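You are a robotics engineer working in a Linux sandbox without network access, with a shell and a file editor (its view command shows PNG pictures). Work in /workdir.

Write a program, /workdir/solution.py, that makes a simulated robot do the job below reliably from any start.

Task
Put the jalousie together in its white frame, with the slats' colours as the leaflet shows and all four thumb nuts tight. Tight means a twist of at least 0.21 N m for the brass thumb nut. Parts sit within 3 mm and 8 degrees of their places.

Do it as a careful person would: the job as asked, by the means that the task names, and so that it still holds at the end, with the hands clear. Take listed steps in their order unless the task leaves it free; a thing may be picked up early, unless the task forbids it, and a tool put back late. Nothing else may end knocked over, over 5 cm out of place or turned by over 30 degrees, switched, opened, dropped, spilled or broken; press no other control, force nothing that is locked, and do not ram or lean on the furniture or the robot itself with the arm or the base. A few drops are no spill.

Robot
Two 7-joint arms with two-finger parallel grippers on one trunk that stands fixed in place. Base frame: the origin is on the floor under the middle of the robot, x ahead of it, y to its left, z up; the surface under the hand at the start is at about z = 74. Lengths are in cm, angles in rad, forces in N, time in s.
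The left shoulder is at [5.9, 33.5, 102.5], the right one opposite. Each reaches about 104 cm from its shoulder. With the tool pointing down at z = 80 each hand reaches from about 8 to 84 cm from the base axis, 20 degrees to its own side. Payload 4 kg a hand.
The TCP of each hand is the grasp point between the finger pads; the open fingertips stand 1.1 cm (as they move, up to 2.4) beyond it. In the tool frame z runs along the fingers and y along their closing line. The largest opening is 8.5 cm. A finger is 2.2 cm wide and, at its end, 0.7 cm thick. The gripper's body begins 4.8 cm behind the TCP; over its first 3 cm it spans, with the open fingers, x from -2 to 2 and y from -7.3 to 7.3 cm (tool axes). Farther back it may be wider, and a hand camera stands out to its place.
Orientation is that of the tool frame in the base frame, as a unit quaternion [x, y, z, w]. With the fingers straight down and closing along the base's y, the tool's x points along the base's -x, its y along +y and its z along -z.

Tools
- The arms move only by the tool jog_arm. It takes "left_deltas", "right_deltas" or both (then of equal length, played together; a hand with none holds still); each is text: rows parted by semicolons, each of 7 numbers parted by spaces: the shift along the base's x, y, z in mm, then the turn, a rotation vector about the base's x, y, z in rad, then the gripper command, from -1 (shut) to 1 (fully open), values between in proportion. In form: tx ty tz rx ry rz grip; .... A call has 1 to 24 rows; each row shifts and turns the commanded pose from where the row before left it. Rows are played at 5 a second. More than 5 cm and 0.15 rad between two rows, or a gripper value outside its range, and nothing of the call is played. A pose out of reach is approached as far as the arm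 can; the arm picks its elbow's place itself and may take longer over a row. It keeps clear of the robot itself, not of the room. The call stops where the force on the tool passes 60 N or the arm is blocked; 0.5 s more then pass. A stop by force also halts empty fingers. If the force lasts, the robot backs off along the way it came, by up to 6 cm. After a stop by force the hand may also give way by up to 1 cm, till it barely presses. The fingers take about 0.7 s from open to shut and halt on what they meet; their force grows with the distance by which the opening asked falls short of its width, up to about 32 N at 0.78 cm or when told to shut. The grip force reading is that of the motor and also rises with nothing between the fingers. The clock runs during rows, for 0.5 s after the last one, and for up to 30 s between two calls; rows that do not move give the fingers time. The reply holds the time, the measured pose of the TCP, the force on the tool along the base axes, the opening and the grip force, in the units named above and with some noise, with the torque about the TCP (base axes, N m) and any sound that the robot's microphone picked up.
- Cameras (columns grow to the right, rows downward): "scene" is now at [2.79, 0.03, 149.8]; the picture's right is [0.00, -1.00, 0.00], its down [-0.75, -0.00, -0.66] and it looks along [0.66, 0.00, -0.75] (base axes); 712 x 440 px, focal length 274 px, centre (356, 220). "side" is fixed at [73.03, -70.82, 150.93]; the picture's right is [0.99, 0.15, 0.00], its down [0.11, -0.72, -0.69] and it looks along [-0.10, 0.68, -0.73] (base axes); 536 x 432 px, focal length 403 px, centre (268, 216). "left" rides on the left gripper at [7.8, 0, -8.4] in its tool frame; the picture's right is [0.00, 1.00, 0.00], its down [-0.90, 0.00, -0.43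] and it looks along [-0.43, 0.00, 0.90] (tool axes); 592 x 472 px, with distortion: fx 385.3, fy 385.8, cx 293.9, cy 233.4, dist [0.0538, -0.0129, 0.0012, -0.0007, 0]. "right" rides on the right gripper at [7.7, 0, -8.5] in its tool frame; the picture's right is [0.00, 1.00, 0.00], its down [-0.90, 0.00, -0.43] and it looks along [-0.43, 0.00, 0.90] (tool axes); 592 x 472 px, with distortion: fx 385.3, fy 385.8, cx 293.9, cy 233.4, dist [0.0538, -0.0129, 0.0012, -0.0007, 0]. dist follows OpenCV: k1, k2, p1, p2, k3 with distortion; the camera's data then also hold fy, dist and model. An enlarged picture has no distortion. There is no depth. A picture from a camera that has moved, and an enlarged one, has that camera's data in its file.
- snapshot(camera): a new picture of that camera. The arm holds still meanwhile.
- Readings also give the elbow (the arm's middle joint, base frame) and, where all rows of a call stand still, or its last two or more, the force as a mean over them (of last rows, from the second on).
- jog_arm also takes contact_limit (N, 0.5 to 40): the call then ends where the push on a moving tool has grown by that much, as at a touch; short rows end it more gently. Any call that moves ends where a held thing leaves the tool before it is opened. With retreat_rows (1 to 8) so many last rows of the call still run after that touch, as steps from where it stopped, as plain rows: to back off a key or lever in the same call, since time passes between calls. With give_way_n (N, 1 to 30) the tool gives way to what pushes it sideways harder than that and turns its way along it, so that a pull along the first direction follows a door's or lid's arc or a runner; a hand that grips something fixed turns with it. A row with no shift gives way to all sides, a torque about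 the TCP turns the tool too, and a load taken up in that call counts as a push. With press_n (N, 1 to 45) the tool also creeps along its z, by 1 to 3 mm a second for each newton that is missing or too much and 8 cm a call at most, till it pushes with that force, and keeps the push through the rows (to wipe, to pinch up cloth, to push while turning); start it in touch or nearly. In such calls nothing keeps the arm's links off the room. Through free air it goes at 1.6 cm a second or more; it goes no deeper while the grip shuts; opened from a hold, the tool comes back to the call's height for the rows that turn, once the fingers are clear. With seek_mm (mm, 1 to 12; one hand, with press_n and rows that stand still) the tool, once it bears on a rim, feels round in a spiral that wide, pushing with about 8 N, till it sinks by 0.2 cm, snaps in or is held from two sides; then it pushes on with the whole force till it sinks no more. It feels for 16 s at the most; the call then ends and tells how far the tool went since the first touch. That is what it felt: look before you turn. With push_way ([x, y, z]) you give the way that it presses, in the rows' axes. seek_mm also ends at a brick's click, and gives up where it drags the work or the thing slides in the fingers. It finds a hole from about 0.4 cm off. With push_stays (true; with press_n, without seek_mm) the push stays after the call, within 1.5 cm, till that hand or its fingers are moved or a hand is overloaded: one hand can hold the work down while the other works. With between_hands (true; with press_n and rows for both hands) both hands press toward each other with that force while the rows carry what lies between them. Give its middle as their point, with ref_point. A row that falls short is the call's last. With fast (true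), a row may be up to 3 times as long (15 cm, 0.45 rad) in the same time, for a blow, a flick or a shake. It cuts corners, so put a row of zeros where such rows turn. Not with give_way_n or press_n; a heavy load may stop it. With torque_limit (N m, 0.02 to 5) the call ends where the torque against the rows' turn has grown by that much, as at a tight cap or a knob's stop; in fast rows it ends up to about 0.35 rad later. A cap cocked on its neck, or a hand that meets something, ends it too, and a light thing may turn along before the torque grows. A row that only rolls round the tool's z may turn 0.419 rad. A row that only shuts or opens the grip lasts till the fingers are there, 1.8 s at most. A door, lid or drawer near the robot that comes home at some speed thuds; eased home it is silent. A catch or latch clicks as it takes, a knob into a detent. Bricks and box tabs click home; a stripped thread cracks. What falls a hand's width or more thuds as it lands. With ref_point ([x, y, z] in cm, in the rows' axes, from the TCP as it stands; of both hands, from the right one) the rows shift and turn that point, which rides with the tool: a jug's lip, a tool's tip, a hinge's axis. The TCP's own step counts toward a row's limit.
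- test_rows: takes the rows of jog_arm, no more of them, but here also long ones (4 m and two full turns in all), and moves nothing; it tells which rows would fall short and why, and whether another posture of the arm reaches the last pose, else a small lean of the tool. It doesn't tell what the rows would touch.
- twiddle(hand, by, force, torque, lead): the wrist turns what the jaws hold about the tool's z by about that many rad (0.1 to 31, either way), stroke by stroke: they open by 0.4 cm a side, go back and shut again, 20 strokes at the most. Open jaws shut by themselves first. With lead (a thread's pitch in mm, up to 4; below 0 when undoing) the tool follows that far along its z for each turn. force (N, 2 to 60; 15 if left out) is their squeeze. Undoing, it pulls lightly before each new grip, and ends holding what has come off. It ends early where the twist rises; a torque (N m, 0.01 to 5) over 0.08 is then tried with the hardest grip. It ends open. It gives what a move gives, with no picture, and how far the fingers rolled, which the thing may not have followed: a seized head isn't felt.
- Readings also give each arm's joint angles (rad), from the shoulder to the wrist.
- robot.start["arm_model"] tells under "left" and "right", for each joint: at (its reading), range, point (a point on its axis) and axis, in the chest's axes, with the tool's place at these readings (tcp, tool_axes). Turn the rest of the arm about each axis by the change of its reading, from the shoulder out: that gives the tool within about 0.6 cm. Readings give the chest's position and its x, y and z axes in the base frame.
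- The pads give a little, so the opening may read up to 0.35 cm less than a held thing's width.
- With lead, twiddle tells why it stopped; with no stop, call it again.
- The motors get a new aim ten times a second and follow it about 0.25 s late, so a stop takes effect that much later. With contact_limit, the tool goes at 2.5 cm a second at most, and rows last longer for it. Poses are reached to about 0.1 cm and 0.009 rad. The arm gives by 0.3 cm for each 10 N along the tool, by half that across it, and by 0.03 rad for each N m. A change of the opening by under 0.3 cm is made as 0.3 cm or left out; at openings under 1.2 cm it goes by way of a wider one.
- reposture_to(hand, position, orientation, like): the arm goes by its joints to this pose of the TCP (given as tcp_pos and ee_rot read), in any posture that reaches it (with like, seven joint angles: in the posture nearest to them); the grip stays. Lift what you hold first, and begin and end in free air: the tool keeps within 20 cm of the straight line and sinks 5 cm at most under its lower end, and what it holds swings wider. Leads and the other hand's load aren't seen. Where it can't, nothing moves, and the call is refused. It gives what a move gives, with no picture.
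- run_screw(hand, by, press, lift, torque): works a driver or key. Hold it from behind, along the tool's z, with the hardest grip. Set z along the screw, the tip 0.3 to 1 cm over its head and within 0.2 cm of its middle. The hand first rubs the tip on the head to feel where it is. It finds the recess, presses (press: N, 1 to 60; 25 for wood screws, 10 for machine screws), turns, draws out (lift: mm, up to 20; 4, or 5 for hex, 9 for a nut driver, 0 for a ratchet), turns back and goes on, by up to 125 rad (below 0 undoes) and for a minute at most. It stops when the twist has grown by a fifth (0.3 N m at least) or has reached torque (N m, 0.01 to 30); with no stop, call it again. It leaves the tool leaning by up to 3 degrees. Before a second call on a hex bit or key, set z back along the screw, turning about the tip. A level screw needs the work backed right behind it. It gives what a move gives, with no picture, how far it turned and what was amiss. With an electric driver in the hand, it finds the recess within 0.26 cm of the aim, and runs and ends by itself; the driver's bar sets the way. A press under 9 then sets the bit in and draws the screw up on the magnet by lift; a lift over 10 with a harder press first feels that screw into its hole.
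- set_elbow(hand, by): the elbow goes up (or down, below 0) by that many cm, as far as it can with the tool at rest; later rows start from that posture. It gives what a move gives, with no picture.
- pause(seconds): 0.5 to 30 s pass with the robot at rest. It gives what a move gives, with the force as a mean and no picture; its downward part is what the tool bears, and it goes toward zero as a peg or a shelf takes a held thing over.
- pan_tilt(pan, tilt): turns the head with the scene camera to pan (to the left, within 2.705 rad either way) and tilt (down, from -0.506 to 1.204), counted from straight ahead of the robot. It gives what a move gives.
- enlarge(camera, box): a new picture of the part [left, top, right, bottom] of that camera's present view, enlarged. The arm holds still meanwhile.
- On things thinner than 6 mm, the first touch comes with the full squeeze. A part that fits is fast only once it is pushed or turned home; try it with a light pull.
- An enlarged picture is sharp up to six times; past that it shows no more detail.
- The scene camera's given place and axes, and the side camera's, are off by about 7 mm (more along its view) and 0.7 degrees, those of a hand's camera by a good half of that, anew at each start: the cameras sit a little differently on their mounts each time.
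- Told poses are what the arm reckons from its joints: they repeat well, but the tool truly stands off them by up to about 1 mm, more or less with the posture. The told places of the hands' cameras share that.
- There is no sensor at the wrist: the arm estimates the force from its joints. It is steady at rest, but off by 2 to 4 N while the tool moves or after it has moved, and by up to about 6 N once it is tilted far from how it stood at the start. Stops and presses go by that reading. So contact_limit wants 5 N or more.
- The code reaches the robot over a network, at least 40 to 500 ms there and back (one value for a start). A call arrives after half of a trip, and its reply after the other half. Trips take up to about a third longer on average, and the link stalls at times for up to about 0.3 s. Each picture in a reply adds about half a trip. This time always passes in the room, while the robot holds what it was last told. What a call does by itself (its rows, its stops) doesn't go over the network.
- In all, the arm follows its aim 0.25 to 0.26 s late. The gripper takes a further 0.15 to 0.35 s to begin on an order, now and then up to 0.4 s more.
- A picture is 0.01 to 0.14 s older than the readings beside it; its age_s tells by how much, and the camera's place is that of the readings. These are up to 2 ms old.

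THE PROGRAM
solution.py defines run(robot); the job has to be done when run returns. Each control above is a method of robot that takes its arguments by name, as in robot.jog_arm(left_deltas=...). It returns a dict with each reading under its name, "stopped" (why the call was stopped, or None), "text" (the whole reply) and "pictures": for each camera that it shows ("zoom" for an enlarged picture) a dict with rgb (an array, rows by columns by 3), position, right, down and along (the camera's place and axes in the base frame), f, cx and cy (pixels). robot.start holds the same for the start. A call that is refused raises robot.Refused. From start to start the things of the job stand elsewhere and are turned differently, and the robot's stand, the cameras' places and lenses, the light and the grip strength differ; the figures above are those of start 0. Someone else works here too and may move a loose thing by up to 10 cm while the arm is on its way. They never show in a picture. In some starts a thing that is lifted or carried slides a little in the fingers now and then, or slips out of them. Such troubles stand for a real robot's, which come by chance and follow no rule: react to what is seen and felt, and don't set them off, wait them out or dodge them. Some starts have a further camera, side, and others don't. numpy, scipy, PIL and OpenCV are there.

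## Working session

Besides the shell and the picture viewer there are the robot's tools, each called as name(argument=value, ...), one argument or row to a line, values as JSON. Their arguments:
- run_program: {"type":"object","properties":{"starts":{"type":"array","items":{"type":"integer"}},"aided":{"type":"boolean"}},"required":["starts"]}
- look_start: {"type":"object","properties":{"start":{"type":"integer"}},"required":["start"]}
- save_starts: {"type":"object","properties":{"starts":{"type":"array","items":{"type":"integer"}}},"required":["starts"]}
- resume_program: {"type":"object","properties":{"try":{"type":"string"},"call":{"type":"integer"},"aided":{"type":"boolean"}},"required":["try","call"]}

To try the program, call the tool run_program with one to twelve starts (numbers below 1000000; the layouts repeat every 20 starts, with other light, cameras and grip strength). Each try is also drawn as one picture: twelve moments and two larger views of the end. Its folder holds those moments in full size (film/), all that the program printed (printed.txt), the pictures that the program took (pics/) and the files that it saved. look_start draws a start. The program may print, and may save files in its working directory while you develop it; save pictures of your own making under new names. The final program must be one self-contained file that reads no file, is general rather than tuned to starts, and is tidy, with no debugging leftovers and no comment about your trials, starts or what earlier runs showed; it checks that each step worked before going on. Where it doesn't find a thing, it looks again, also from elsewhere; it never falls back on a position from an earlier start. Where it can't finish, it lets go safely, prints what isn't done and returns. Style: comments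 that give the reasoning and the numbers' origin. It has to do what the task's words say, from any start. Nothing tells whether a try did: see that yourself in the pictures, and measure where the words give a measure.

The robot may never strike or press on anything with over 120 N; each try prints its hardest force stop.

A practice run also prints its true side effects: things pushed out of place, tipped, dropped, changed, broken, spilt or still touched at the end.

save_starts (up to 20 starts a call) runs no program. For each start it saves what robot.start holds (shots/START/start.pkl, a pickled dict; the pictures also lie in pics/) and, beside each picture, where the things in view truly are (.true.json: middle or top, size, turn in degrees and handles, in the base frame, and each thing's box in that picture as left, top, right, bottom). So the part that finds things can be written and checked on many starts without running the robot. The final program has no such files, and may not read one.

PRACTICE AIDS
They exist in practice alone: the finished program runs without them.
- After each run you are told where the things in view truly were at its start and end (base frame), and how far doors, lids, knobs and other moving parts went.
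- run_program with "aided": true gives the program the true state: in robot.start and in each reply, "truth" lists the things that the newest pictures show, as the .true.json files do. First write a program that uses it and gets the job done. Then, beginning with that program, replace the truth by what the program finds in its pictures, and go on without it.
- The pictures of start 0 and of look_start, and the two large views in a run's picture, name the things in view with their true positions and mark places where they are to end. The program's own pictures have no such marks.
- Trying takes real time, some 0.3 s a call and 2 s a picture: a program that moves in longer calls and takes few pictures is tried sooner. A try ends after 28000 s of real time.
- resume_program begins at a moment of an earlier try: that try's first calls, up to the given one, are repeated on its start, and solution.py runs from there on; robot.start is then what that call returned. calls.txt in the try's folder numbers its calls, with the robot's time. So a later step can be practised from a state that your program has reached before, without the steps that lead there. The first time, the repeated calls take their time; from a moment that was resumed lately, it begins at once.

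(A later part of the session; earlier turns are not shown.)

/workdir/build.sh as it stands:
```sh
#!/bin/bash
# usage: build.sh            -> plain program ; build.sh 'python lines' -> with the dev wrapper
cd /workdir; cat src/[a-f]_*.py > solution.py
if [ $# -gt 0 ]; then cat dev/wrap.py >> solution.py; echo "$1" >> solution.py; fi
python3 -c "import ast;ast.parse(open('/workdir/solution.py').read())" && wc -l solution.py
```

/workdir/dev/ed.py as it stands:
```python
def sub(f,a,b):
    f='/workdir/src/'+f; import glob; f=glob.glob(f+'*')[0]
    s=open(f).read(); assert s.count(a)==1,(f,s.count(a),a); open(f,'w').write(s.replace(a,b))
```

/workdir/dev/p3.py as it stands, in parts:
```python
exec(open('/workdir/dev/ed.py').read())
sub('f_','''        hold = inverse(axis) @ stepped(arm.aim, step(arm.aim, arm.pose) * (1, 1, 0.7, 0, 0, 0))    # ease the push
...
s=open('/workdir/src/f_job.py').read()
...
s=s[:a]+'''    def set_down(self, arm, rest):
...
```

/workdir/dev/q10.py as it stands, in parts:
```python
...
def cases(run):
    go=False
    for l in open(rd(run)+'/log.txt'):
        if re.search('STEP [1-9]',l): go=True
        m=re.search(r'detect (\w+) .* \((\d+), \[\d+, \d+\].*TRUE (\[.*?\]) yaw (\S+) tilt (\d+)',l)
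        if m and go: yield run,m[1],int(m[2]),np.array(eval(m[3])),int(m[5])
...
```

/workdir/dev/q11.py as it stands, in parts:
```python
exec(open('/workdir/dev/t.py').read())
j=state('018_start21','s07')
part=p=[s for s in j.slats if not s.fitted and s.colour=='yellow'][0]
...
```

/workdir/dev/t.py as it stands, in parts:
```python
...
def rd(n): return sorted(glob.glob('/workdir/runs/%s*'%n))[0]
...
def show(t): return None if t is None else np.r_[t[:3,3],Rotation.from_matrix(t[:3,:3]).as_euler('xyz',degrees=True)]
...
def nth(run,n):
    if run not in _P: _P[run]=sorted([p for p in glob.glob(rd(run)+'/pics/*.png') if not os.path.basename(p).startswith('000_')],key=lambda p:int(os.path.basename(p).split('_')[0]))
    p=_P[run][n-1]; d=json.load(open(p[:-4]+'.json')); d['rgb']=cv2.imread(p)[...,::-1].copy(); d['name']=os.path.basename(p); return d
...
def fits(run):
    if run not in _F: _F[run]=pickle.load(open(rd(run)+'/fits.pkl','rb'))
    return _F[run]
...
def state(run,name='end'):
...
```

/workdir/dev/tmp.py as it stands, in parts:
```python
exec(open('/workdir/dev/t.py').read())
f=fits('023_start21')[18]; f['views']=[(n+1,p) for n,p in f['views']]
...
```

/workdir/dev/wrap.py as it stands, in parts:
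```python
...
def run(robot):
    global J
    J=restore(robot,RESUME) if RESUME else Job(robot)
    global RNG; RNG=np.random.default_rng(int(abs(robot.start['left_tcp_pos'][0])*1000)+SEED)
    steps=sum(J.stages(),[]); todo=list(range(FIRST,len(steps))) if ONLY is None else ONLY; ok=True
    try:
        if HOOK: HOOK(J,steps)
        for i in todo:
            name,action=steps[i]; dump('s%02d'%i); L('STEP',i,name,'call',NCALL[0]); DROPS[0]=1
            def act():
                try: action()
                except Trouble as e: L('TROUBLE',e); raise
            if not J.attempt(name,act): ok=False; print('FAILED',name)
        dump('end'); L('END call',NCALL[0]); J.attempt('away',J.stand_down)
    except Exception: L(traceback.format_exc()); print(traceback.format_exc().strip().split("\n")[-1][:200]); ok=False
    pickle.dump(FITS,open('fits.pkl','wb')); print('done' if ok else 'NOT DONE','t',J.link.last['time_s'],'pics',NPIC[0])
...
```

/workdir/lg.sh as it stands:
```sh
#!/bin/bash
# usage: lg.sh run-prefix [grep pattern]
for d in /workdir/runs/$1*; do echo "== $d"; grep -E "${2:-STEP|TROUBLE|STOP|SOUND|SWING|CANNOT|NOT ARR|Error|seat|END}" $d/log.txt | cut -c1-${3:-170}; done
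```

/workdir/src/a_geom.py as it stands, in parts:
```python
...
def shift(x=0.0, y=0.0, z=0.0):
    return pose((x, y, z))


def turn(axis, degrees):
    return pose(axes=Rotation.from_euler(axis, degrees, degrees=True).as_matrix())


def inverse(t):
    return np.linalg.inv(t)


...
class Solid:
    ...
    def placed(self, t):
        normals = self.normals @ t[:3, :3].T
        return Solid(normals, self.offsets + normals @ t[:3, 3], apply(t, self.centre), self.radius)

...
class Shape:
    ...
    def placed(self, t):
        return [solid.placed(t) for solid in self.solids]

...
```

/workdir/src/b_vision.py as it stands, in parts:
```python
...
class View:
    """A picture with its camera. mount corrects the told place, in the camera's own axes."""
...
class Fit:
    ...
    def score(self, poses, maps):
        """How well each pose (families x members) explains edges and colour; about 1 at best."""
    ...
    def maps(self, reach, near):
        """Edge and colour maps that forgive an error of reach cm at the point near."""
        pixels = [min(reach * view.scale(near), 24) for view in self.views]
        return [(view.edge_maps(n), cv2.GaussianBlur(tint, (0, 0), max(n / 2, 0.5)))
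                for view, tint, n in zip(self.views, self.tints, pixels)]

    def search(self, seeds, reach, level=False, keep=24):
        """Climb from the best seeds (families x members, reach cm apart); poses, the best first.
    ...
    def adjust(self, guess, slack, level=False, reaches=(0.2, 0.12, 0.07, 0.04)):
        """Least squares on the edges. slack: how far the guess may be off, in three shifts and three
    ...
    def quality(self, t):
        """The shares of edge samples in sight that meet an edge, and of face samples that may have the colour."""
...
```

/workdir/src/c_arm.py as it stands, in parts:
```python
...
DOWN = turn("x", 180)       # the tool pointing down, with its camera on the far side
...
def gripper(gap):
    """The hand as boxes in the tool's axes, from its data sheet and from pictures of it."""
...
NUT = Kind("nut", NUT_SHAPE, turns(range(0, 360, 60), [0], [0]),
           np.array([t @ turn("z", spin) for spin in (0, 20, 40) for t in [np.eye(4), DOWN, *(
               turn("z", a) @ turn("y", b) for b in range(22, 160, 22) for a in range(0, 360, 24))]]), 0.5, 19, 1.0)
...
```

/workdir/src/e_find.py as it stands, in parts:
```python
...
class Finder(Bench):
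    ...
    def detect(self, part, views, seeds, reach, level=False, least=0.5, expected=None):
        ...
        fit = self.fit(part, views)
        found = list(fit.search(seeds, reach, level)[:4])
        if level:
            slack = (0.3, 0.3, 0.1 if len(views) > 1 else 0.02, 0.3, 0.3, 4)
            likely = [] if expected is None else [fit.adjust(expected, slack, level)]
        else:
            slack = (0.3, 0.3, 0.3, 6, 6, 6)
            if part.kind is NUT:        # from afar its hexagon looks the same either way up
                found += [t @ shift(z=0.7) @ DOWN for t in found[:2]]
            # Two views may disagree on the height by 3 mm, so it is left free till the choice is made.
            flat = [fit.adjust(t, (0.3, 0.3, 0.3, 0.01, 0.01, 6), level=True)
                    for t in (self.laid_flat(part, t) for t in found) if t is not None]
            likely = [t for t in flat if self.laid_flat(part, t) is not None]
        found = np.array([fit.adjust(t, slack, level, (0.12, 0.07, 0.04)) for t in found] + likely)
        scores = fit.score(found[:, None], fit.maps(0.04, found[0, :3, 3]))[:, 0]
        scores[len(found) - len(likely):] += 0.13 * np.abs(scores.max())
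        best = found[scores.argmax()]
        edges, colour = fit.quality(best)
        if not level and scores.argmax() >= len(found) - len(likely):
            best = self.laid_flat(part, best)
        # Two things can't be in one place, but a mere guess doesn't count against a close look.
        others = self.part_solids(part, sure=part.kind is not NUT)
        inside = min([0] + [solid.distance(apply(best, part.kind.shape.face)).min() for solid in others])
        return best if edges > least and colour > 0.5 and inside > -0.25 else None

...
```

View /workdir/view/a.png

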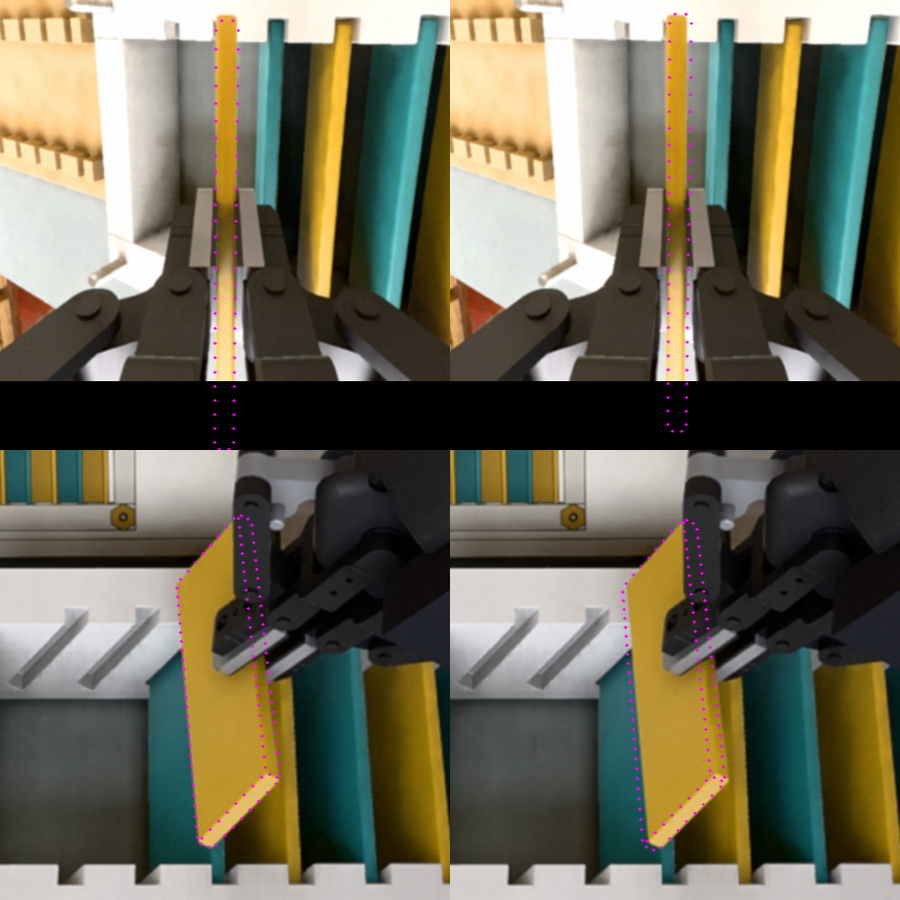

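```bash
cd /workdir && nproc && cat > dev/q12.py <<'E'
exec(open('/workdir/dev/t.py').read())
import re
from multiprocessing import Pool
cases=[]
for run in sys.argv[1:]:
    off=0 if run.startswith('018') else 1
    for l in open(rd(run)+'/log.txt'):
        m=re.search(r'detect slat.*\((\d+), \[(\d+), (\d+)\]',l)
        if m and float(l.split()[0])>699 and ('tilt 11' in l or 'None' in l or 'tilt 120' in l): cases.append((run,int(m.group(1)),off,l[l.find('TRUE'):][:45]))
def one(c):
    run,k,off,tr=c
    j=state('018_start21','s07'); part=[s for s in j.slats if not s.fitted and s.colour=='yellow'][0]; part.pose=None
    f=fits(run)[k]; vs=[]
    for n,p in f['views']:
        v=View(nth(run,n+off)); v.pose=p; v.blind=gripper(8.5).placed(v.told@inverse(j.left.camera)); vs.append(v)
    fit=j.fit(part,vs); t=f['t']; maps=fit.maps(0.04,t[:3,3]); out='%s %d %s\n'%(run,k,tr)
    c=[t]+[fit.adjust(t@turn('x',a),(0.3,0.3,0.3,6,6,6)) for a in (0,8,-8,16,-16)]
    sc=fit.score(np.array(c)[:,None],maps)[:,0]
    for i in (0,sc.argmax(),max(range(len(c)),key=lambda i:fit.quality(c[i])[0])): out+='   %d %s %.3f %s\n'%(i,show(c[i]),sc[i],np.round(fit.quality(c[i]),2))
    return out
with Pool(4) as p:
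    for o in p.imap(one,cases): print(o,end='')
E
OMP_NUM_THREADS=1 python3 dev/q12.py 018_start21 019 020 022 023 | cut -c1-110
```

```text
2
018_start21 116 TRUE [64.4, 10.2, 75.2] yaw 90.0 tilt 118 err
   0 [64.4  10.23 74.92 58.93  0.13 -0.17] 1.112 [0.93 1.  ]
   1 [64.41 10.24 74.93 59.01  0.17 -0.23] 1.113 [0.93 1.  ]
   0 [64.4  10.23 74.92 58.93  0.13 -0.17] 1.112 [0.93 1.  ]
018_start21 118 TRUE [64.4, 10.2, 75.2] yaw 90.0 tilt 118 err
   0 [64.39 10.2  75.   48.72 -2.51 -0.1 ] 1.079 [0.63 1.  ]
   0 [64.39 10.2  75.   48.72 -2.51 -0.1 ] 1.079 [0.63 1.  ]
   4 [64.42 10.23 74.92 68.34  0.02 -0.2 ] 0.977 [0.88 1.  ]
018_start21 120 TRUE [64.4, 10.2, 75.2] yaw 90.0 tilt 118 err
   0 [64.43 10.25 74.92 62.43  0.14 -0.25] 1.073 [0.9 1. ]
   1 [64.47 10.33 75.04 66.53  0.11 -0.2 ] 1.120 [0.95 1.  ]
   1 [64.47 10.33 75.04 66.53  0.11 -0.2 ] 1.120 [0.95 1.  ]
018_start21 122 

   0 [64.39 10.19 75.13 47.15 -3.19 -0.2 ] 1.040 [0.61 1.  ]
   2 [64.37 10.39 75.33 65.07 -3.94  0.1 ] 1.051 [0.73 1.  ]
   4 [64.4  10.11 75.2  60.63 -1.07 -0.06] 0.914 [0.77 1.  ]
018_start21 123 TRUE [64.4, 10.2, 75.2] yaw 90.0 tilt 118 err
   0 [64.44 10.38 75.01 64.84  0.4  -0.31] 1.082 [0.96 1.  ]
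   4 [64.44 10.39 75.03 65.68  0.36 -0.28] 1.085 [0.95 1.  ]
   0 [64.44 10.38 75.01 64.84  0.4  -0.31] 1.082 [0.96 1.  ]
018_start21 125 TRUE [64.4, 10.2, 75.2] yaw 90.0 tilt 118 err
   0 [64.38 10.22 75.22 57.2  -3.   -0.03] 1.076 [0.71 1.  ]
   0 [64.38 10.22 75.22 57.2  -3.   -0.03] 1.076 [0.71 1.  ]
   4 [64.39 10.15 75.27 70.72 -3.09  0.65] 0.889 [0.84 1.  ]
019 0 TRUE [64.4, 10.2, 75.2] yaw 90.0 tilt 118 err
   0 [64.41 10.08 74.88 53.1   2.2  -0.25] 1.016 [0.77 1.  ]
   0 [64.41 10.08 74.88 53.1   2.2  -0.25] 1.016 [0.77 1.  ]
   1 [64.46 10.08 74.73 53.51  0.   -0.17] 1.000 [0.88 1.  ]
019 2 TRUE [60.8, 10.2, 75.1] yaw 90.0 tilt 118 err
   0 [60.54 10.27 75.19 60.99 -6.93 -0.04] 1.079 [0.66 1.  ]
   3 [60.61 10.28 75.08 61.6  -5.09 -0.07] 1.105 [0.65 1.  ]
   1 [60.59 10.28 75.12 61.54 -5.8  -0.05] 1.098 [0.66 1.  ]
019 4 TRUE [60.8, 10.2, 75.1] yaw 90.0 tilt 118 err
   0 [60.74 10.22 74.88 58.23  0.37 -0.32] 1.208 [0.88 1.  ]
   0 [60.74 10.22 74.88 58.23  0.37 -0.32] 1.208 [0.88 1.  ]
   4 [60.73 10.28 74.96 61.53 -0.01 -0.07] 1.155 [0.9 1. ]
019 6 TRUE [58.7, 10.2, 75.2] yaw 90.0 tilt 119 err
   0 [58.67 10.2  75.03 58.9   0.19 -0.62] 1.302 [0.94 1.  ]
   0 [58.67 10.2  75.03 58.9   0.19 -0.62] 1.302 [0.94 1.  ]
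   0 [58.67 10.2  75.03 58.9   0.19 -0.62] 1.302 [0.94 1.  ]
019 8 TRUE [58.0, 10.2, 75.2] yaw 90.0 tilt 119 err
   0 [57.98 10.23 75.01 59.34  0.44 -0.34] 1.295 [0.9 1. ]
   1 [57.98 10.23 75.01 59.37  0.43 -0.33] 1.295 [0.9 1. ]
   0 [57.98 10.23 75.01 59.34  0.44 -0.34] 1.295 [0.9 1. ]
020 0 TRUE [64.4, 10.2, 75.2] yaw 90.0 tilt 118 err
   0 [64.8  10.21 75.4  56.58  4.68  0.04] 1.082 [0.64 1.  ]
   0 [64.8  10.21 75.4  56.58  4.68  0.04] 1.082 [0.64 1.  ]
   2 [64.73 10.16 75.47 62.51  2.19 -0.48] 0.937 [0.72 1.  ]
020 2 TRUE [64.4, 10.2, 75.2] yaw 90.0 tilt 118 err
   0 [64.43 10.23 74.91 58.56  0.23 -0.27] 1.148 [0.91 1.  ]
   0 [64.43 10.23 74.91 58.56  0.23 -0.27] 1.148 [0.91 1.  ]
   4 [64.43 10.17 74.85 66.02  0.86 -0.59] 0.933 [0.92 1.  ]
020 4 

   0 [57.17 10.43 75.38 56.63  3.32 -0.23] 0.159 [0.4  0.67]
   4 [57.57 10.3  75.22 66.4   2.6   0.25] 0.241 [0.34 0.73]
   0 [57.17 10.43 75.38 56.63  3.32 -0.23] 0.159 [0.4  0.67]
022 0 

   0 [64.38 10.18 75.11 47.5  -3.47 -0.18] 1.029 [0.58 1.  ]
   2 [64.35 10.33 75.29 63.79 -3.79  0.12] 1.030 [0.7 1. ]
   4 [64.4  10.1  75.22 61.32 -1.11 -0.06] 0.909 [0.75 1.  ]
022 1 TRUE [64.4, 10.2, 75.2] yaw 90.0 tilt 118 err
   0 [64.41 10.28 74.98 44.69 -0.26 -0.17] 1.078 [0.73 1.  ]
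   3 [64.41 10.28 74.99 44.59 -0.35 -0.17] 1.086 [0.71 1.  ]
   2 [64.42 10.3  74.98 62.57  0.16 -0.16] 1.075 [0.9 1. ]
022 3 TRUE [64.4, 10.2, 75.2] yaw 90.0 tilt 118 err
   0 [64.4  10.11 74.74 53.48  0.09 -0.13] 1.049 [0.83 1.  ]
   3 [64.42 10.2  74.85 48.71  0.06 -0.13] 1.051 [0.65 1.  ]
   2 [64.45 10.26 74.97 70.23  0.11 -0.15] 0.955 [0.88 1.  ]
022 5 TRUE [64.4, 10.2, 75.2] yaw 90.0 tilt 118 err
   0 [64.42 10.25 74.9  58.73  0.01 -0.14] 1.130 [0.89 1.  ]
   0 [64.42 10.25 74.9  58.73  0.01 -0.14] 1.130 [0.89 1.  ]
   2 [64.44 10.24 74.95 69.69  0.09 -0.15] 0.984 [0.93 1.  ]
022 6 

   0 [57.8  10.18 75.03 58.7   0.63 -0.45] 0.741 [0.61 0.84]
   2 [57.82 10.18 75.03 58.93  0.52 -0.42] 0.748 [0.61 0.86]
   2 [57.82 10.18 75.03 58.93  0.52 -0.42] 0.748 [0.61 0.86]
022 7 TRUE [59.7, 10.1, 75.2] yaw 90.0 tilt 119 err
   0 [59.63 10.22 75.37 60.5  -4.56  0.36] 1.127 [0.74 1.  ]
   2 [59.64 10.21 75.33 60.42 -3.92  0.29] 1.131 [0.74 1.  ]
   3 [59.64 10.21 75.33 60.17 -3.99  0.29] 1.128 [0.75 1.  ]
022 9 TRUE [59.7, 10.1, 75.2] yaw 90.0 tilt 119 err
   0 [59.7  10.18 74.96 59.07  0.32 -0.28] 1.209 [0.98 1.  ]
   0 [59.7  10.18 74.96 59.07  0.32 -0.28] 1.209 [0.98 1.  ]
   0 [59.7  10.18 74.96 59.07  0.32 -0.28] 1.209 [0.98 1.  ]
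022 10 TRUE [57.1, 10.1, 75.2] yaw 90.0 tilt 120 err
   0 [56.49 10.1  75.07 58.89  0.12 -0.15] 1.043 [0.77 0.94]
   1 [56.49 10.11 75.07 58.8   0.18 -0.18] 1.043 [0.77 0.94]
   3 [56.49 10.11 75.07 58.8   0.15 -0.18] 1.041 [0.77 0.94]
022 13 TRUE [57.1, 10.1, 75.2] yaw 90.0 tilt 120 err
   0 [57.09 10.13 75.03 58.76  0.04  0.01] 1.171 [0.89 1.  ]
   3 [57.08 10.13 75.03 58.66  0.08 -0.01] 1.172 [0.89 1.  ]
   0 [57.09 10.13 75.03 58.76  0.04  0.01] 1.171 [0.89 1.  ]
023 0 TRUE [64.4, 10.2, 75.2] yaw 90.0 tilt 118 err
   0 [64.43 10.13 74.8  53.75  0.08 -0.13] 1.065 [0.85 1.  ]
   0 [64.43 10.13 74.8  53.75  0.08 -0.13] 1.065 [0.85 1.  ]
   1 [64.44 10.12 74.8  53.76 -0.01 -0.11] 1.058 [0.88 1.  ]
023 2 TRUE [64.4, 10.2, 75.2] yaw 90.0 tilt 118 err
   0 [64.43 10.23 74.91 58.72  0.06 -0.13] 1.034 [0.91 1.  ]
   1 [64.42 10.32 75.01 62.55  0.1  -0.18] 1.053 [0.97 1.  ]
   1 [64.42 10.32 75.01 62.55  0.1  -0.18] 1.053 [0.97 1.  ]
023 5 TRUE [64.4, 10.2, 75.2] yaw 90.0 tilt 118 err
   0 [64.43 10.33 75.02 62.82  0.12 -0.27] 1.087 [0.99 1.  ]
   1 [64.43 10.37 75.07 64.83 -0.02 -0.2 ] 1.101 [0.97 1.  ]
   0 [64.43 10.33 75.02 62.82  0.12 -0.27] 1.087 [0.99 1.  ]
023 6 TRUE [50.8, 10.6, 75.0] yaw 90.0 tilt 114 err
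   0 [50.8  10.66 74.89 64.22  0.2  -0.21] 0.845 [0.67 1.  ]
   2 [50.8  10.58 74.84 70.6   0.19 -0.16] 0.944 [0.73 1.  ]
   2 [50.8  10.58 74.84 70.6   0.19 -0.16] 0.944 [0.73 1.  ]
```

```bash
cd /workdir && cat > dev/tmp.py <<'E'
exec(open('dev/ed.py').read())
sub('e_','''                found += [t @ shift(z=0.7) @ DOWN for t in found[:2]]
''','''                found += [t @ shift(z=0.7) @ DOWN for t in found[:2]]
            else:                       # a bar's roll shows least, and the search may stall short of it
                found += [fit.adjust(t @ turn("x", a), slack) for t in found[:2] for a in (0, 12, -12)]
''')
sub('e_','''        scores[len(found) - len(likely):] += 0.13 * np.abs(scores.max())
''','''        scores[len(found) - len(likely):] += 0.13 * np.abs(scores.max())
        if not level and part.kind is not NUT:      # the score alone favours a roll that shows more edges
            scores += [0.5 * fit.quality(t)[0] for t in found]
''')
E
python3 dev/tmp.py
sed -i "s/DROPS\[0\]=1$/DROPS[0]=int(i>=DROPFROM)/; s/^SEED=0; /DROPFROM=0; SEED=0; /" dev/wrap.py; grep -n DROPFROM dev/wrap.py | cut -c1-140
./build.sh "DROP=0.6; DROPFROM=9; SEED=1"
```

```text
104:            name,action=steps[i]; dump('s%02d'%i); L('STEP',i,name,'call',NCALL[0]); DROPS[0]=int(i>=DROPFROM)
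112:DROPFROM=0; SEED=0; RESUME=None; FIRST=0; ONLY=None; HOOK=None
2015 solution.py
```

run_program(
  starts=[40,52,59,45],
  aided=true,
)

```text
start 40: the program ran to its end; ended at 2488 s after 1118 calls; force stops 0; side effects: none; picture: runs/024_start40/film.png
truly, at the start (base frame, cm): jalousie slat middle [75.5, 37.7, 76.8], turned -90.0 degrees; jalousie slat middle [75.5, 26.9, 76.8], turned -90.0 degrees; jalousie slat middle [75.5, 35.0, 76.8], turned -90.0 degrees; jalousie slat middle [75.5, 24.1, 76.8], turned -90.0 degrees; jalousie slat middle [75.5, 32.2, 76.8], turned -90.0 degrees; jalousie slat middle [75.5, 21.4, 76.8], turned -90.0 degrees; jalousie slat middle [75.5, 29.6, 76.8], turned -90.0 degrees; jalousie slat middle [75.5, 18.8, 76.8], turned -90.0 degrees; cover batten middle [72.2, -22.0, 76.3], turned 0.0 degrees; cover batten middle [72.2, -27.8, 76.3], turned 0.0 degrees; brass thumb nut middle [58.8, 4.9, 74.9], turned 52.0 degrees; brass thumb nut middle [67.0, -39.7, 75.2], turned 26.0 degrees; brass thumb nut middle [72.5, -41.4, 74.9], turned -28.0 degrees; brass thumb nut middle [74.7, -32.9, 75.7], turned 105.0 degrees; trigger stick middle [63.0, -62.3, 80.7], turned -90.0 degrees; lever rest middle [63.0, -57.2, 78.3], turned -90.0 degrees
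truly, at the end (base frame, cm): jalousie slat middle [73.9, 9.0, 76.3], turned 90.0 degrees; jalousie slat middle [74.0, 6.3, 76.3], turned 90.0 degrees; jalousie slat middle [73.9, 3.6, 76.3], turned 90.0 degrees; jalousie slat middle [74.0, 0.9, 76.3], turned 90.0 degrees; jalousie slat middle [74.0, -1.8, 76.3], turned 90.0 degrees; jalousie slat middle [73.9, -4.5, 76.3], turned 90.0 degrees; jalousie slat middle [73.8, -7.2, 76.3], turned 90.0 degrees; jalousie slat middle [74.0, -9.9, 76.3], turned 90.0 degrees; cover batten middle [81.3, -0.4, 78.8], turned -91.0 degrees; cover batten middle [66.6, -0.4, 78.8], turned 90.0 degrees; brass thumb nut middle [81.4, 11.9, 80.2], turned 106.0 degrees; brass thumb nut middle [66.6, 12.0, 80.2], turned 118.0 degrees; brass thumb nut middle [66.5, -12.8, 80.2], turned 56.0 degrees; brass thumb nut middle [81.3, -12.9, 80.2], turned -166.0 degrees; trigger stick middle [63.0, -62.3, 80.7], turned -90.0 degrees; lever rest middle [63.0, -57.2, 78.3], turned -90.0 degrees
the far right nut: a nut slipped out of the right hand
the near left nut: a nut slipped out of the right hand
the near right nut: a nut slipped out of the right hand
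done t 2487.3 pics 153

start 52: the program ran to its end; ended at 2330 s after 1159 calls; force stops 0; side effects: none; picture: runs/024_start52/film.png
truly, at the start (base frame, cm): jalousie slat middle [75.5, 27.6, 76.8], turned -90.0 degrees; jalousie slat middle [75.5, 16.8, 76.8], turned -90.0 degrees; jalousie slat middle [75.5, 24.9, 76.8], turned -90.0 degrees; jalousie slat middle [75.5, 14.1, 76.8], turned -90.0 degrees; jalousie slat middle [75.5, 22.2, 76.8], turned -90.0 degrees; jalousie slat middle [75.5, 11.4, 76.8], turned -90.0 degrees; jalousie slat middle [75.5, 19.5, 76.8], turned -90.0 degrees; jalousie slat middle [75.5, 8.7, 76.8], turned -90.0 degrees; cover batten middle [72.2, -32.0, 76.3], turned 0.0 degrees; cover batten middle [72.2, -37.8, 76.3], turned 0.0 degrees; brass thumb nut middle [57.7, -42.3, 74.9], turned -96.0 degrees; brass thumb nut middle [77.5, -52.3, 74.9], turned -161.0 degrees; brass thumb nut middle [58.7, -47.8, 74.9], turned -12.0 degrees; brass thumb nut middle [68.7, -51.0, 74.9], turned -99.0 degrees
truly, at the end (base frame, cm): jalousie slat middle [74.1, -1.1, 76.3], turned 90.0 degrees; jalousie slat middle [74.1, -3.8, 76.3], turned 90.0 degrees; jalousie slat middle [74.0, -6.5, 76.3], turned 90.0 degrees; jalousie slat middle [74.0, -9.2, 76.3], turned 90.0 degrees; jalousie slat middle [74.0, -11.9, 76.3], turned 90.0 degrees; jalousie slat middle [73.9, -14.6, 76.3], turned -90.0 degrees; jalousie slat middle [73.9, -17.3, 76.3], turned 90.0 degrees; jalousie slat middle [74.0, -20.0, 76.3], turned -90.0 degrees; cover batten middle [81.4, -10.5, 78.8], turned 89.0 degrees; cover batten middle [66.7, -10.5, 78.8], turned 90.0 degrees; brass thumb nut middle [66.5, -22.8, 80.2], turned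 -16.0 degrees; brass thumb nut middle [81.3, -22.9, 80.2], turned -44.0 degrees; brass thumb nut middle [66.7, 2.0, 80.2], turned 26.0 degrees; brass thumb nut middle [81.5, 1.9, 80.2], turned 18.0 degrees; trigger stick middle [63.0, -72.3, 80.7], turned -90.0 degrees; lever rest middle [63.0, -67.2, 78.3], turned -90.0 degrees
the far batten: a batten slipped out of the right hand
the near batten: a batten slipped out of the right hand
the far left nut: a nut slipped out of the right hand
the far left nut: the jaws missed the nut
the far right nut: a nut slipped out of the right hand
the near right nut: a nut slipped out of the right hand
done t 2329.6 pics 172

start 59: the program ran to its end; ended at 2251 s after 1122 calls; force stops 0; side effects: none; picture: runs/024_start59/film.png
truly, at the start (base frame, cm): jalousie slat middle [55.5, 32.6, 76.8], turned -90.0 degrees; jalousie slat middle [55.5, 21.8, 76.8], turned -90.0 degrees; jalousie slat middle [55.5, 29.9, 76.8], turned -90.0 degrees; jalousie slat middle [55.5, 19.1, 76.8], turned -90.0 degrees; jalousie slat middle [55.5, 27.2, 76.8], turned -90.0 degrees; jalousie slat middle [55.5, 16.4, 76.8], turned -90.0 degrees; jalousie slat middle [55.5, 24.5, 76.8], turned -90.0 degrees; jalousie slat middle [55.5, 13.7, 76.8], turned -90.0 degrees; cover batten middle [52.2, -27.0, 76.3], turned 0.0 degrees; cover batten middle [52.2, -32.8, 76.3], turned 0.0 degrees; brass thumb nut middle [41.4, -13.3, 74.9], turned 68.0 degrees; brass thumb nut middle [38.0, -40.1, 74.9], turned -175.0 degrees; brass thumb nut middle [47.9, -42.8, 75.7], turned 135.0 degrees; brass thumb nut middle [55.8, -37.6, 75.7], turned -37.0 degrees; jalousie frame middle [54.0, -5.5, 77.3], turned -90.0 degrees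; sorbet maker leaflet middle [77.1, -26.7, 87.3], turned 90.0 degrees
truly, at the end (base frame, cm): jalousie slat middle [54.1, 3.9, 76.3], turned 90.0 degrees; jalousie slat middle [54.1, 1.2, 76.3], turned -90.0 degrees; jalousie slat middle [54.0, -1.5, 76.3], turned 90.0 degrees; jalousie slat middle [53.9, -4.2, 76.3], turned -90.0 degrees; jalousie slat middle [53.9, -6.9, 76.3], turned 90.0 degrees; jalousie slat middle [54.0, -9.6, 76.3], turned -90.0 degrees; jalousie slat middle [54.0, -12.3, 76.3], turned -90.0 degrees; jalousie slat middle [53.9, -15.0, 76.3], turned -90.0 degrees; cover batten middle [61.5, -5.6, 78.8], turned 89.0 degrees; cover batten middle [46.7, -5.4, 78.8], turned 90.0 degrees; brass thumb nut middle [61.5, 6.9, 80.2], turned -22.0 degrees; brass thumb nut middle [46.7, 7.0, 80.2], turned -69.0 degrees; brass thumb nut middle [46.5, -17.8, 80.2], turned 61.0 degrees; brass thumb nut middle [61.3, -17.9, 80.2], turned 37.0 degrees; trigger stick middle [43.0, -67.3, 80.7], turned -90.0 degrees; lever rest middle [43.0, -62.2, 78.3], turned -90.0 degrees
the near batten: a batten slipped out of the right hand
the far left nut: a nut slipped out of the left hand
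the far right nut: a nut slipped out of the right hand
the near left nut: a nut slipped out of the right hand
the near right nut: a nut slipped out of the right hand
done t 2250.7 pics 162

start 45: the program ran to its end; ended at 2448 s after 1142 calls; force stops 0; side effects: none; picture: runs/024_start45/film.png
truly, at the start (base frame, cm): jalousie slat middle [65.5, 42.6, 76.8], turned -90.0 degrees; jalousie slat middle [65.5, 31.8, 76.8], turned -90.0 degrees; jalousie slat middle [65.5, 39.9, 76.8], turned -90.0 degrees; jalousie slat middle [65.5, 29.1, 76.8], turned -90.0 degrees; jalousie slat middle [65.5, 37.2, 76.8], turned -90.0 degrees; jalousie slat middle [65.5, 26.4, 76.8], turned -90.0 degrees; jalousie slat middle [65.5, 34.5, 76.8], turned -90.0 degrees; jalousie slat middle [65.5, 23.7, 76.8], turned -90.0 degrees; cover batten middle [62.2, -17.0, 76.3], turned 0.0 degrees; cover batten middle [62.2, -22.8, 76.3], turned 0.0 degrees; brass thumb nut middle [48.8, -7.2, 74.9], turned -31.0 degrees; brass thumb nut middle [46.7, -35.8, 74.9], turned 78.0 degrees; brass thumb nut middle [52.7, -35.2, 74.9], turned 134.0 degrees; brass thumb nut middle [66.2, -30.6, 75.7], turned -99.0 degrees; jalousie frame middle [64.0, 4.5, 77.3], turned -90.0 degrees
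truly, at the end (base frame, cm): jalousie slat middle [63.9, 13.8, 76.3], turned 90.0 degrees; jalousie slat middle [63.8, 11.1, 76.3], turned 90.0 degrees; jalousie slat middle [63.9, 8.4, 76.3], turned 90.0 degrees; jalousie slat middle [64.0, 5.7, 76.3], turned 90.0 degrees; jalousie slat middle [63.9, 3.0, 76.3], turned 90.0 degrees; jalousie slat middle [63.9, 0.3, 76.3], turned 90.0 degrees; jalousie slat middle [63.9, -2.4, 76.3], turned 90.0 degrees; jalousie slat middle [63.8, -5.1, 76.3], turned 90.0 degrees; cover batten middle [71.4, 4.4, 78.8], turned -90.0 degrees; cover batten middle [56.6, 4.4, 78.8], turned 90.0 degrees; brass thumb nut middle [71.3, 16.8, 80.2], turned 32.0 degrees; brass thumb nut middle [56.5, -8.0, 80.2], turned 121.0 degrees; brass thumb nut middle [56.5, 16.8, 80.2], turned -179.0 degrees; brass thumb nut middle [71.3, -8.0, 80.2], turned -29.0 degrees; trigger stick middle [53.0, -57.3, 80.7], turned -90.0 degrees; lever rest middle [53.0, -52.2, 78.3], turned -90.0 degrees
the near batten: a batten slipped out of the right hand
the far left nut: a nut slipped out of the left hand
the near left nut: a nut slipped out of the right hand
the near left nut: the nut has moved
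the near left nut: the nut isn't where it was
the near left nut: the nut isn't where it was
the near right nut: a nut slipped out of the right hand
done t 2447.5 pics 175
```

```bash
cd /workdir && ls runs | tail -5 && ./lg.sh 024 "TROUBLE|STOP.*(60|block)|INJECT|SWING|CANNOT|NOT ARR|Error|END|SOUND" 140
```

```text
023_start21
024_start40
024_start45
024_start52
024_start59
== /workdir/runs/024_start40
1247.3   INJECT nut right row 2 [ 78.07 -22.75  80.01][-0.1 -0.  14.9]
1250.9 TROUBLE a nut slipped out of the right hand
1745.0   INJECT nut right row 8 [ 66.8  -24.02  83.88][ -9.2  44.8 -70.8]
1751.8 TROUBLE a nut slipped out of the right hand
2195.8   INJECT nut right row 8 [ 67.58 -18.5   81.95][-0.2  0.8 48.2]
2201.0 TROUBLE a nut slipped out of the right hand
2487.3 END call 990
== /workdir/runs/024_start45
 826.7   INJECT batten right row 3 [ 56.92 -22.82  82.32][-0.2  0.2 -0.5]
 831.7 TROUBLE a batten slipped out of the right hand
 951.5   INJECT nut left row 2 [48.67 -2.58 77.46][ -7.8   4.3 -92.8]
 955.4 TROUBLE a nut slipped out of the left hand
1662.8   INJECT nut right row 19 [52.85 16.94 83.31][ 0. -0. 45.]
1671.9 TROUBLE a nut slipped out of the right hand
1713.0 TROUBLE the nut has moved
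1754.8 TROUBLE the nut isn't where it was
1798.4 TROUBLE the nut isn't where it was
2165.7   INJECT nut right row 8 [ 55.63 -10.5   82.66][ 0.  0. 53.]
2170.2 TROUBLE a nut slipped out of the right hand
2447.5 END call 1010
== /workdir/runs/024_start52
 640.4   INJECT batten right row 6 [ 75.64 -23.83  82.67][-3.4  2.  35. ]
 645.5 TROUBLE a batten slipped out of the right hand
 732.6   INJECT batten right row 1 [ 72.2  -38.07  82.62][-0.5 -0.1  0.4]
 736.6 TROUBLE a batten slipped out of the right hand
 833.5   INJECT nut right row 15 [75.9  -8.53 83.25][-1.1  1.5 24.3]
 840.9 TROUBLE a nut slipped out of the right hand
 920.5 TROUBLE the jaws missed the nut
1270.2   INJECT nut right row 2 [ 78.74 -42.62  78.45][ -3.2   3.8 -42.8]
1273.4 TROUBLE a nut slipped out of the right hand
2061.1   INJECT nut right row 1 [60.35 -9.87 78.31][-0.1 -0.3 -7. ]
2064.1 TROUBLE a nut slipped out of the right hand
2329.6 END call 1032
== /workdir/runs/024_start59
 574.3   INJECT batten right row 0 [ 52.19 -32.75  82.42][0.2 0.3 0.5]
 578.6 TROUBLE a batten slipped out of the right hand
 689.0   INJECT nut left row 16 [61.58  6.95 83.32][-0.  0. 30.]
 695.2 TROUBLE a nut slipped out of the left hand
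1147.7   INJECT nut right row 1 [ 57.89 -30.23  79.31][-0.1  0.3 44.8]
1150.9 TROUBLE a nut slipped out of the right hand
1513.1   INJECT nut right row 11 [37.94 -1.9  81.99][-0.1  0.  56.2]
1518.6 TROUBLE a nut slipped out of the right hand
1819.6   INJECT nut right row 7 [ 46.92 -22.35  82.17][ 0.   0.  46.4]
1823.9 TROUBLE a nut slipped out of the right hand
2250.7 END call 1002
```

```bash
cd /workdir && for r in 40 52 59 45; do echo == $r; grep -E "still T|best_of nut|best_of batten" runs/024_start$r/log.txt | sed 's/  */ /g; s/\[ /[/g' | cut -c1-150; done; grep -h "seat off" runs/024*/log.txt | awk '{print $NF}' | sort | uniq -c | tr '\n' ' '
```

```text
== 40
 821.2 best_of batten [81.43 -0.41 78.81][0.1 -0.3 90. ] (127, [74, 75], [0.85, 1.0]) 0.3s TRUE [81.4, -0.4, 78.8] yaw -90.0 tilt 0 err [0.03 -0.01 0.
 881.0 best_of batten [66.73 -0.45 78.82][0.2 0. 90.1] (145, [82, 83], [1.0, 1.0]) 0.3s TRUE [66.7, -0.5, 78.8] yaw 90.0 tilt 0 err [0.03 0.05 0.02]
1200.3 still T [0.34 -0.09 0.42] F [0.5 -1.9 2.4] gap 2.59
1203.0 still T [0.09 0.03 0.01] F [-0.2 -0.1 -1.3] gap 3.67
1212.0 best_of nut [81.28 11.96 80.24][-0.1 0.4 15.8] (162, [91, 92], [0.89, 1.0]) 0.2s TRUE [81.3, 12.0, 80.2] yaw 105.0 tilt 0 err [-0.02 -0.04 0.04
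1678.2 still T [0.03 -0.1 0.23] F [-0.1 -3.1 0.6] gap 2.59
1681.0 still T [0.12 0.03 -0.02] F [0.3 -0.1 0.6] gap 3.67
1701.8 still T [0.35 -0.28 0.36] F [-0.4 -2.7 0.2] gap 2.59
1704.4 still T [0.18 -0.09 -0.03] F [-0.6 -0.1 -0.3] gap 3.67
1712.7 best_of nut [81.37 -12.81 80.09][0.2 -0.2 44.3] (188, [112, 113], [0.97, 1.0]) 0.2s TRUE [81.3, -12.9, 80.2] yaw -166.0 tilt 0 err [0.07 0.09 -
2155.3 still T [0.11 0.58 0.49] F [3.9 1.9 1. ] gap 2.59
2158.0 still T [0.06 0.35 0. ] F [1.5 -0.5 0.1] gap 3.74
2167.1 best_of nut [66.5 11.99 80.14][-0.2 0.1 27.7] (214, [137, 138], [0.92, 1.0]) 0.3s TRUE [66.6, 12.0, 80.2] yaw 118.0 tilt 0 err [-0.1 -0.01 -0.0
2475.1 still T [-0.08 -0.07 0.25] F [0.5 -1.4 0.9] gap 2.59
2477.9 still T [-0.07 0.04 -0.25] F [0.9 2. 0.5] gap 3.67
2487.3 best_of nut [66.45 -12.77 80.11][0.2 0.1 26.2] (228, [152, 153], [0.92, 0.98]) 0.3s TRUE [66.5, -12.8, 80.2] yaw 56.0 tilt 0 err [-0.05 0.03 -0
== 52
 703.2 best_of batten [81.5 -10.49 78.89][0.2 -0.1 90.2] (166, [83, 84], [0.86, 1.0]) 0.3s TRUE [81.5, -10.5, 78.8] yaw 90.0 tilt 0 err [0. 0.01 0.09]
 792.8 best_of batten [66.68 -10.56 78.88][0.2 0.2 90.3] (202, [98, 99], [0.82, 1.0]) 0.3s TRUE [66.7, -10.5, 78.8] yaw 90.0 tilt 0 err [-0.02 -0.06 0
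1225.6 still T [0.64 0.19 0.57] F [1.1 -6.8 -1.9] gap 2.61
1227.9 still T [0.2 0.2 -0.03] F [0. -1.7 -1.3] gap 3.71
1236.2 best_of nut [81.46 1.91 80.15][-0.2 0.2 48.1] (245, [125, 126], [0.84, 1.0]) 0.3s TRUE [81.4, 2.0, 80.2] yaw 18.0 tilt 0 err [0.06 -0.09 -0.05]
1616.8 still T [0.38 0. 0.21] F [3. -4.1 -1.7] gap 2.61
1620.1 still T [-0.05 0.03 -0.13] F [-1.2 0.7 -0.1] gap 3.71
1627.9 best_of nut [81.37 -22.9 80.17][0.1 0.3 45.9] (273, [145, 146], [0.96, 1.0]) 0.3s TRUE [81.3, -22.9, 80.2] yaw -44.0 tilt 0 err [0.07 0. -0.03]
1906.0 still T [-0.07 0.27 0.17] F [0.9 -1.5 0.7] gap 2.61
1908.3 still T [-0.1 0.37 -0.12] F [1.1 0.2 -1.2] gap 3.71
1928.4 still T [-0.07 0.23 0.26] F [0.7 -1.5 -0.3] gap 2.65
1930.7 still T [0.06 0.07 0.01] F [-0.2 -0.8 -1.1] gap 3.74
1950.1 still T [0.45 0.34 0.16] F [0.3 -2.5 0.8] gap 2.61
1953.2 still T [0.34 0.35 0.02] F [1.1 -1.1 -0.9] gap 3.67
1972.6 still T [0.38 0.07 0.17] F [0.8 -1. -0.3] gap 2.61
1974.9 still T [0.04 0.13 -0.22] F [0.4 0. -0.9] gap 3.67
1996.9 still T [0.12 0.19 0.13] F [0. -1.1 -0.2] gap 2.65
1999.2 still T [-0.11 0.18 -0.05] F [0.3 0.8 -1.5] gap 3.74
2019.1 still T [0.12 -0.2 0.62] F [-1.1 -0.4 -2.2] gap 2.65
2021.4 still T [0.18 0.37 -0.21] F [1.9 -0.6 -2.4] gap 3.71
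2029.4 best_of nut [66.5 1.87 80.15][0.1 0.1 -3.1] (286, [154, 155], [0.62, 0.94]) 0.2s TRUE [66.7, 2.0, 80.2] yaw 26.0 tilt 0 err [-0.2 -0.13 -0.05]
2320.2 still T [0.03 -0.18 0.47] F [1. -3.4 -0.5] gap 2.61
2323.2 still T [-0.08 0.01 -0.13] F [0.4 0.2 -1.3] gap 3.67
2329.6 best_of nut [66.47 -22.89 80.11][0. 0. 14.7] (304, [171, 172], [0.95, 0.99]) 0.3s TRUE [66.5, -22.8, 80.2] yaw -16.0 tilt 0 err [-0.03 -0.09 -0
== 59
 541.6 best_of batten [61.53 -5.48 78.91][0.2 0.2 90. ] (121, [69, 70], [0.95, 1.0]) 0.3s TRUE [61.5, -5.5, 78.8] yaw 90.0 tilt 0 err [0.03 0.02 0.11]
 639.0 best_of batten [46.81 -5.44 78.93][0.1 0.1 90.2] (160, [86, 87], [0.87, 1.0]) 0.3s TRUE [46.8, -5.4, 78.8] yaw 90.0 tilt 0 err [0.01 -0.04 0.13
1106.9 still T [0.18 -0.28 0.22] F [-0.3 -0.2 3.7] gap 2.6
1109.3 still T [0.01 -0.06 -0.15] F [-0.9 0.5 0.4] gap 3.72
1118.0 best_of nut [61.56 6.96 80.19][-0. -0.3 8.7] (192, [109, 110], [0.95, 1.0]) 0.3s TRUE [61.5, 6.9, 80.2] yaw -22.0 tilt 0 err [0.06 0.06 -0.01]
1474.2 still T [0.35 -0.27 0.36] F [-0.6 -3.1 -0.2] gap 2.65
1476.4 still T [0.27 -0.23 -0.02] F [-1.3 -1.4 -0.9] gap 3.72
1484.5 best_of nut [61.44 -17.8 80.26][0. -0.2 7.2] (216, [127, 128], [0.97, 1.0]) 0.2s TRUE [61.4, -17.8, 80.2] yaw 37.0 tilt 0 err [0.04 -0. 0.06]
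1783.2 still T [-0.07 -0.18 0.6 ] F [-1.7 0.9 3.4] gap 2.6
1785.6 still T [0. -0.24 0.24] F [-0.6 -0.1 1.9] gap 3.69
1795.0 best_of nut [46.62 6.99 80.08][-0.1 -0.3 21.9] (236, [143, 144], [0.96, 1.0]) 0.4s TRUE [46.6, 7.0, 80.2] yaw -69.0 tilt 0 err [0.02 -0.01 -0.1
2129.2 still T [-0.11 -0.06 0.44] F [1.1 -5.3 0.4] gap 2.6
2132.0 still T [0.22 -0.15 0.16] F [-1.1 -0.9 -0.1] gap 3.8
2152.7 still T [-0.2 -0.23 0.26] F [0. -3.4 3. ] gap 2.65
2155.5 still T [-0.07 -0.06 0.03] F [-1. 1.3 0.7] gap 3.72
2173.9 still T [-0.13 -0.08 0.22] F [0.1 -2.4 -1. ] gap 2.65
2176.4 still T [-0.12 -0.35 0.1 ] F [-2. 0.7 -1.2] gap 3.72
2193.9 still T [0.25 -0.14 0.38] F [-0.8 -3.3 -0.2] gap 2.65
2196.4 still T [0.2 -0.08 0.17] F [-0.2 0.2 -1.8] gap 3.72
2218.3 still T [-0.14 -0.09 0.53] F [1.5 -1.7 -0.7] gap 2.6
2220.8 still T [0.08 -0.1 0.08] F [-0.2 0.4 -2.2] gap 3.72
2241.8 still T [-0.01 -0.12 0.47] F [0.9 -2.2 -1.5] gap 2.6
2244.3 still T [-0.22 -0.16 0.05] F [-0.7 0.8 0.3] gap 3.72
2250.7 best_of nut [46.61 -17.82 80.11][-0.1 -0.1 31.7] (252, [161, 162], [0.95, 0.99]) 0.2s TRUE [46.5, -17.8, 80.2] yaw 61.0 tilt 0 err [0.11 -0.02 
== 45
 790.8 best_of batten [71.57 4.42 78.9 ][0.2 0. 89.8] (126, [73, 74], [0.99, 1.0]) 0.4s TRUE [71.6, 4.5, 78.8] yaw -90.0 tilt 0 err [-0.03 -0.08 0.1 ]
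 898.7 best_of batten [56.77 4.51 79.01][0.2 0.1 89.9] (164, [88, 89], [0.94, 1.0]) 0.3s TRUE [56.8, 4.5, 78.8] yaw 90.0 tilt 0 err [-0.03 0.01 0.21]
1301.1 still T [-0.17 0.22 0.49] F [-0.8 -5.3 0.5] gap 2.65
1304.7 still T [0.08 -0.04 0.05] F [0.8 -0.5 0.3] gap 3.67
1313.7 best_of nut [71.46 16.86 80.3 ][0.4 -0.2 1.1] (197, [108, 109], [0.89, 1.0]) 0.3s TRUE [71.4, 17.0, 80.2] yaw 31.0 tilt 0 err [0.06 -0.14 0.1 ]
1614.3 still T [-0.04 -0.18 0.3 ] F [0.5 -1.8 1.7] gap 2.65
1617.0 still T [-0.33 -0.17 -0.04] F [-0.5 1.7 0.2] gap 3.71
1626.7 best_of nut [71.51 -7.91 80.09][-0.1 -0.5 0.8] (211, [116, 117], [0.72, 0.97]) 0.4s TRUE [71.3, -8.0, 80.2] yaw -30.0 tilt 0 err [0.21 0.09 -0.
2125.1 still T [0.28 0.16 0.63] F [-1.3 -4.7 -0.2] gap 2.65
2127.8 still T [0.18 -0.19 0.06] F [-0.2 -0.5 -0.3] gap 3.71
2136.0 best_of nut [56.62 16.77 80.28][-0. 0.3 30.1] (261, [159, 160], [0.9, 1.0]) 0.3s TRUE [56.7, 16.9, 80.2] yaw -179.0 tilt 0 err [-0.08 -0.13 0.0
2435.8 still T [0.02 -0.78 0.55] F [-1.4 0.6 0.5] gap 2.55
2439.3 still T [-0.15 -0.31 0.16] F [-2. 0.8 2. ] gap 3.71
2447.5 best_of nut [56.51 -7.95 79.99][-0.1 -0.2 30.6] (277, [174, 175], [0.92, 0.99]) 0.2s TRUE [56.5, -8.0, 80.2] yaw 121.0 tilt 0 err [0.01 0.05 -0
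      1 0.02       4 0.06       6 0.07       6 0.08       6 0.09       6 0.10       3 0.11       2 0.12       3 0.13       1 0.14       1 0.15       1 0.22 
```

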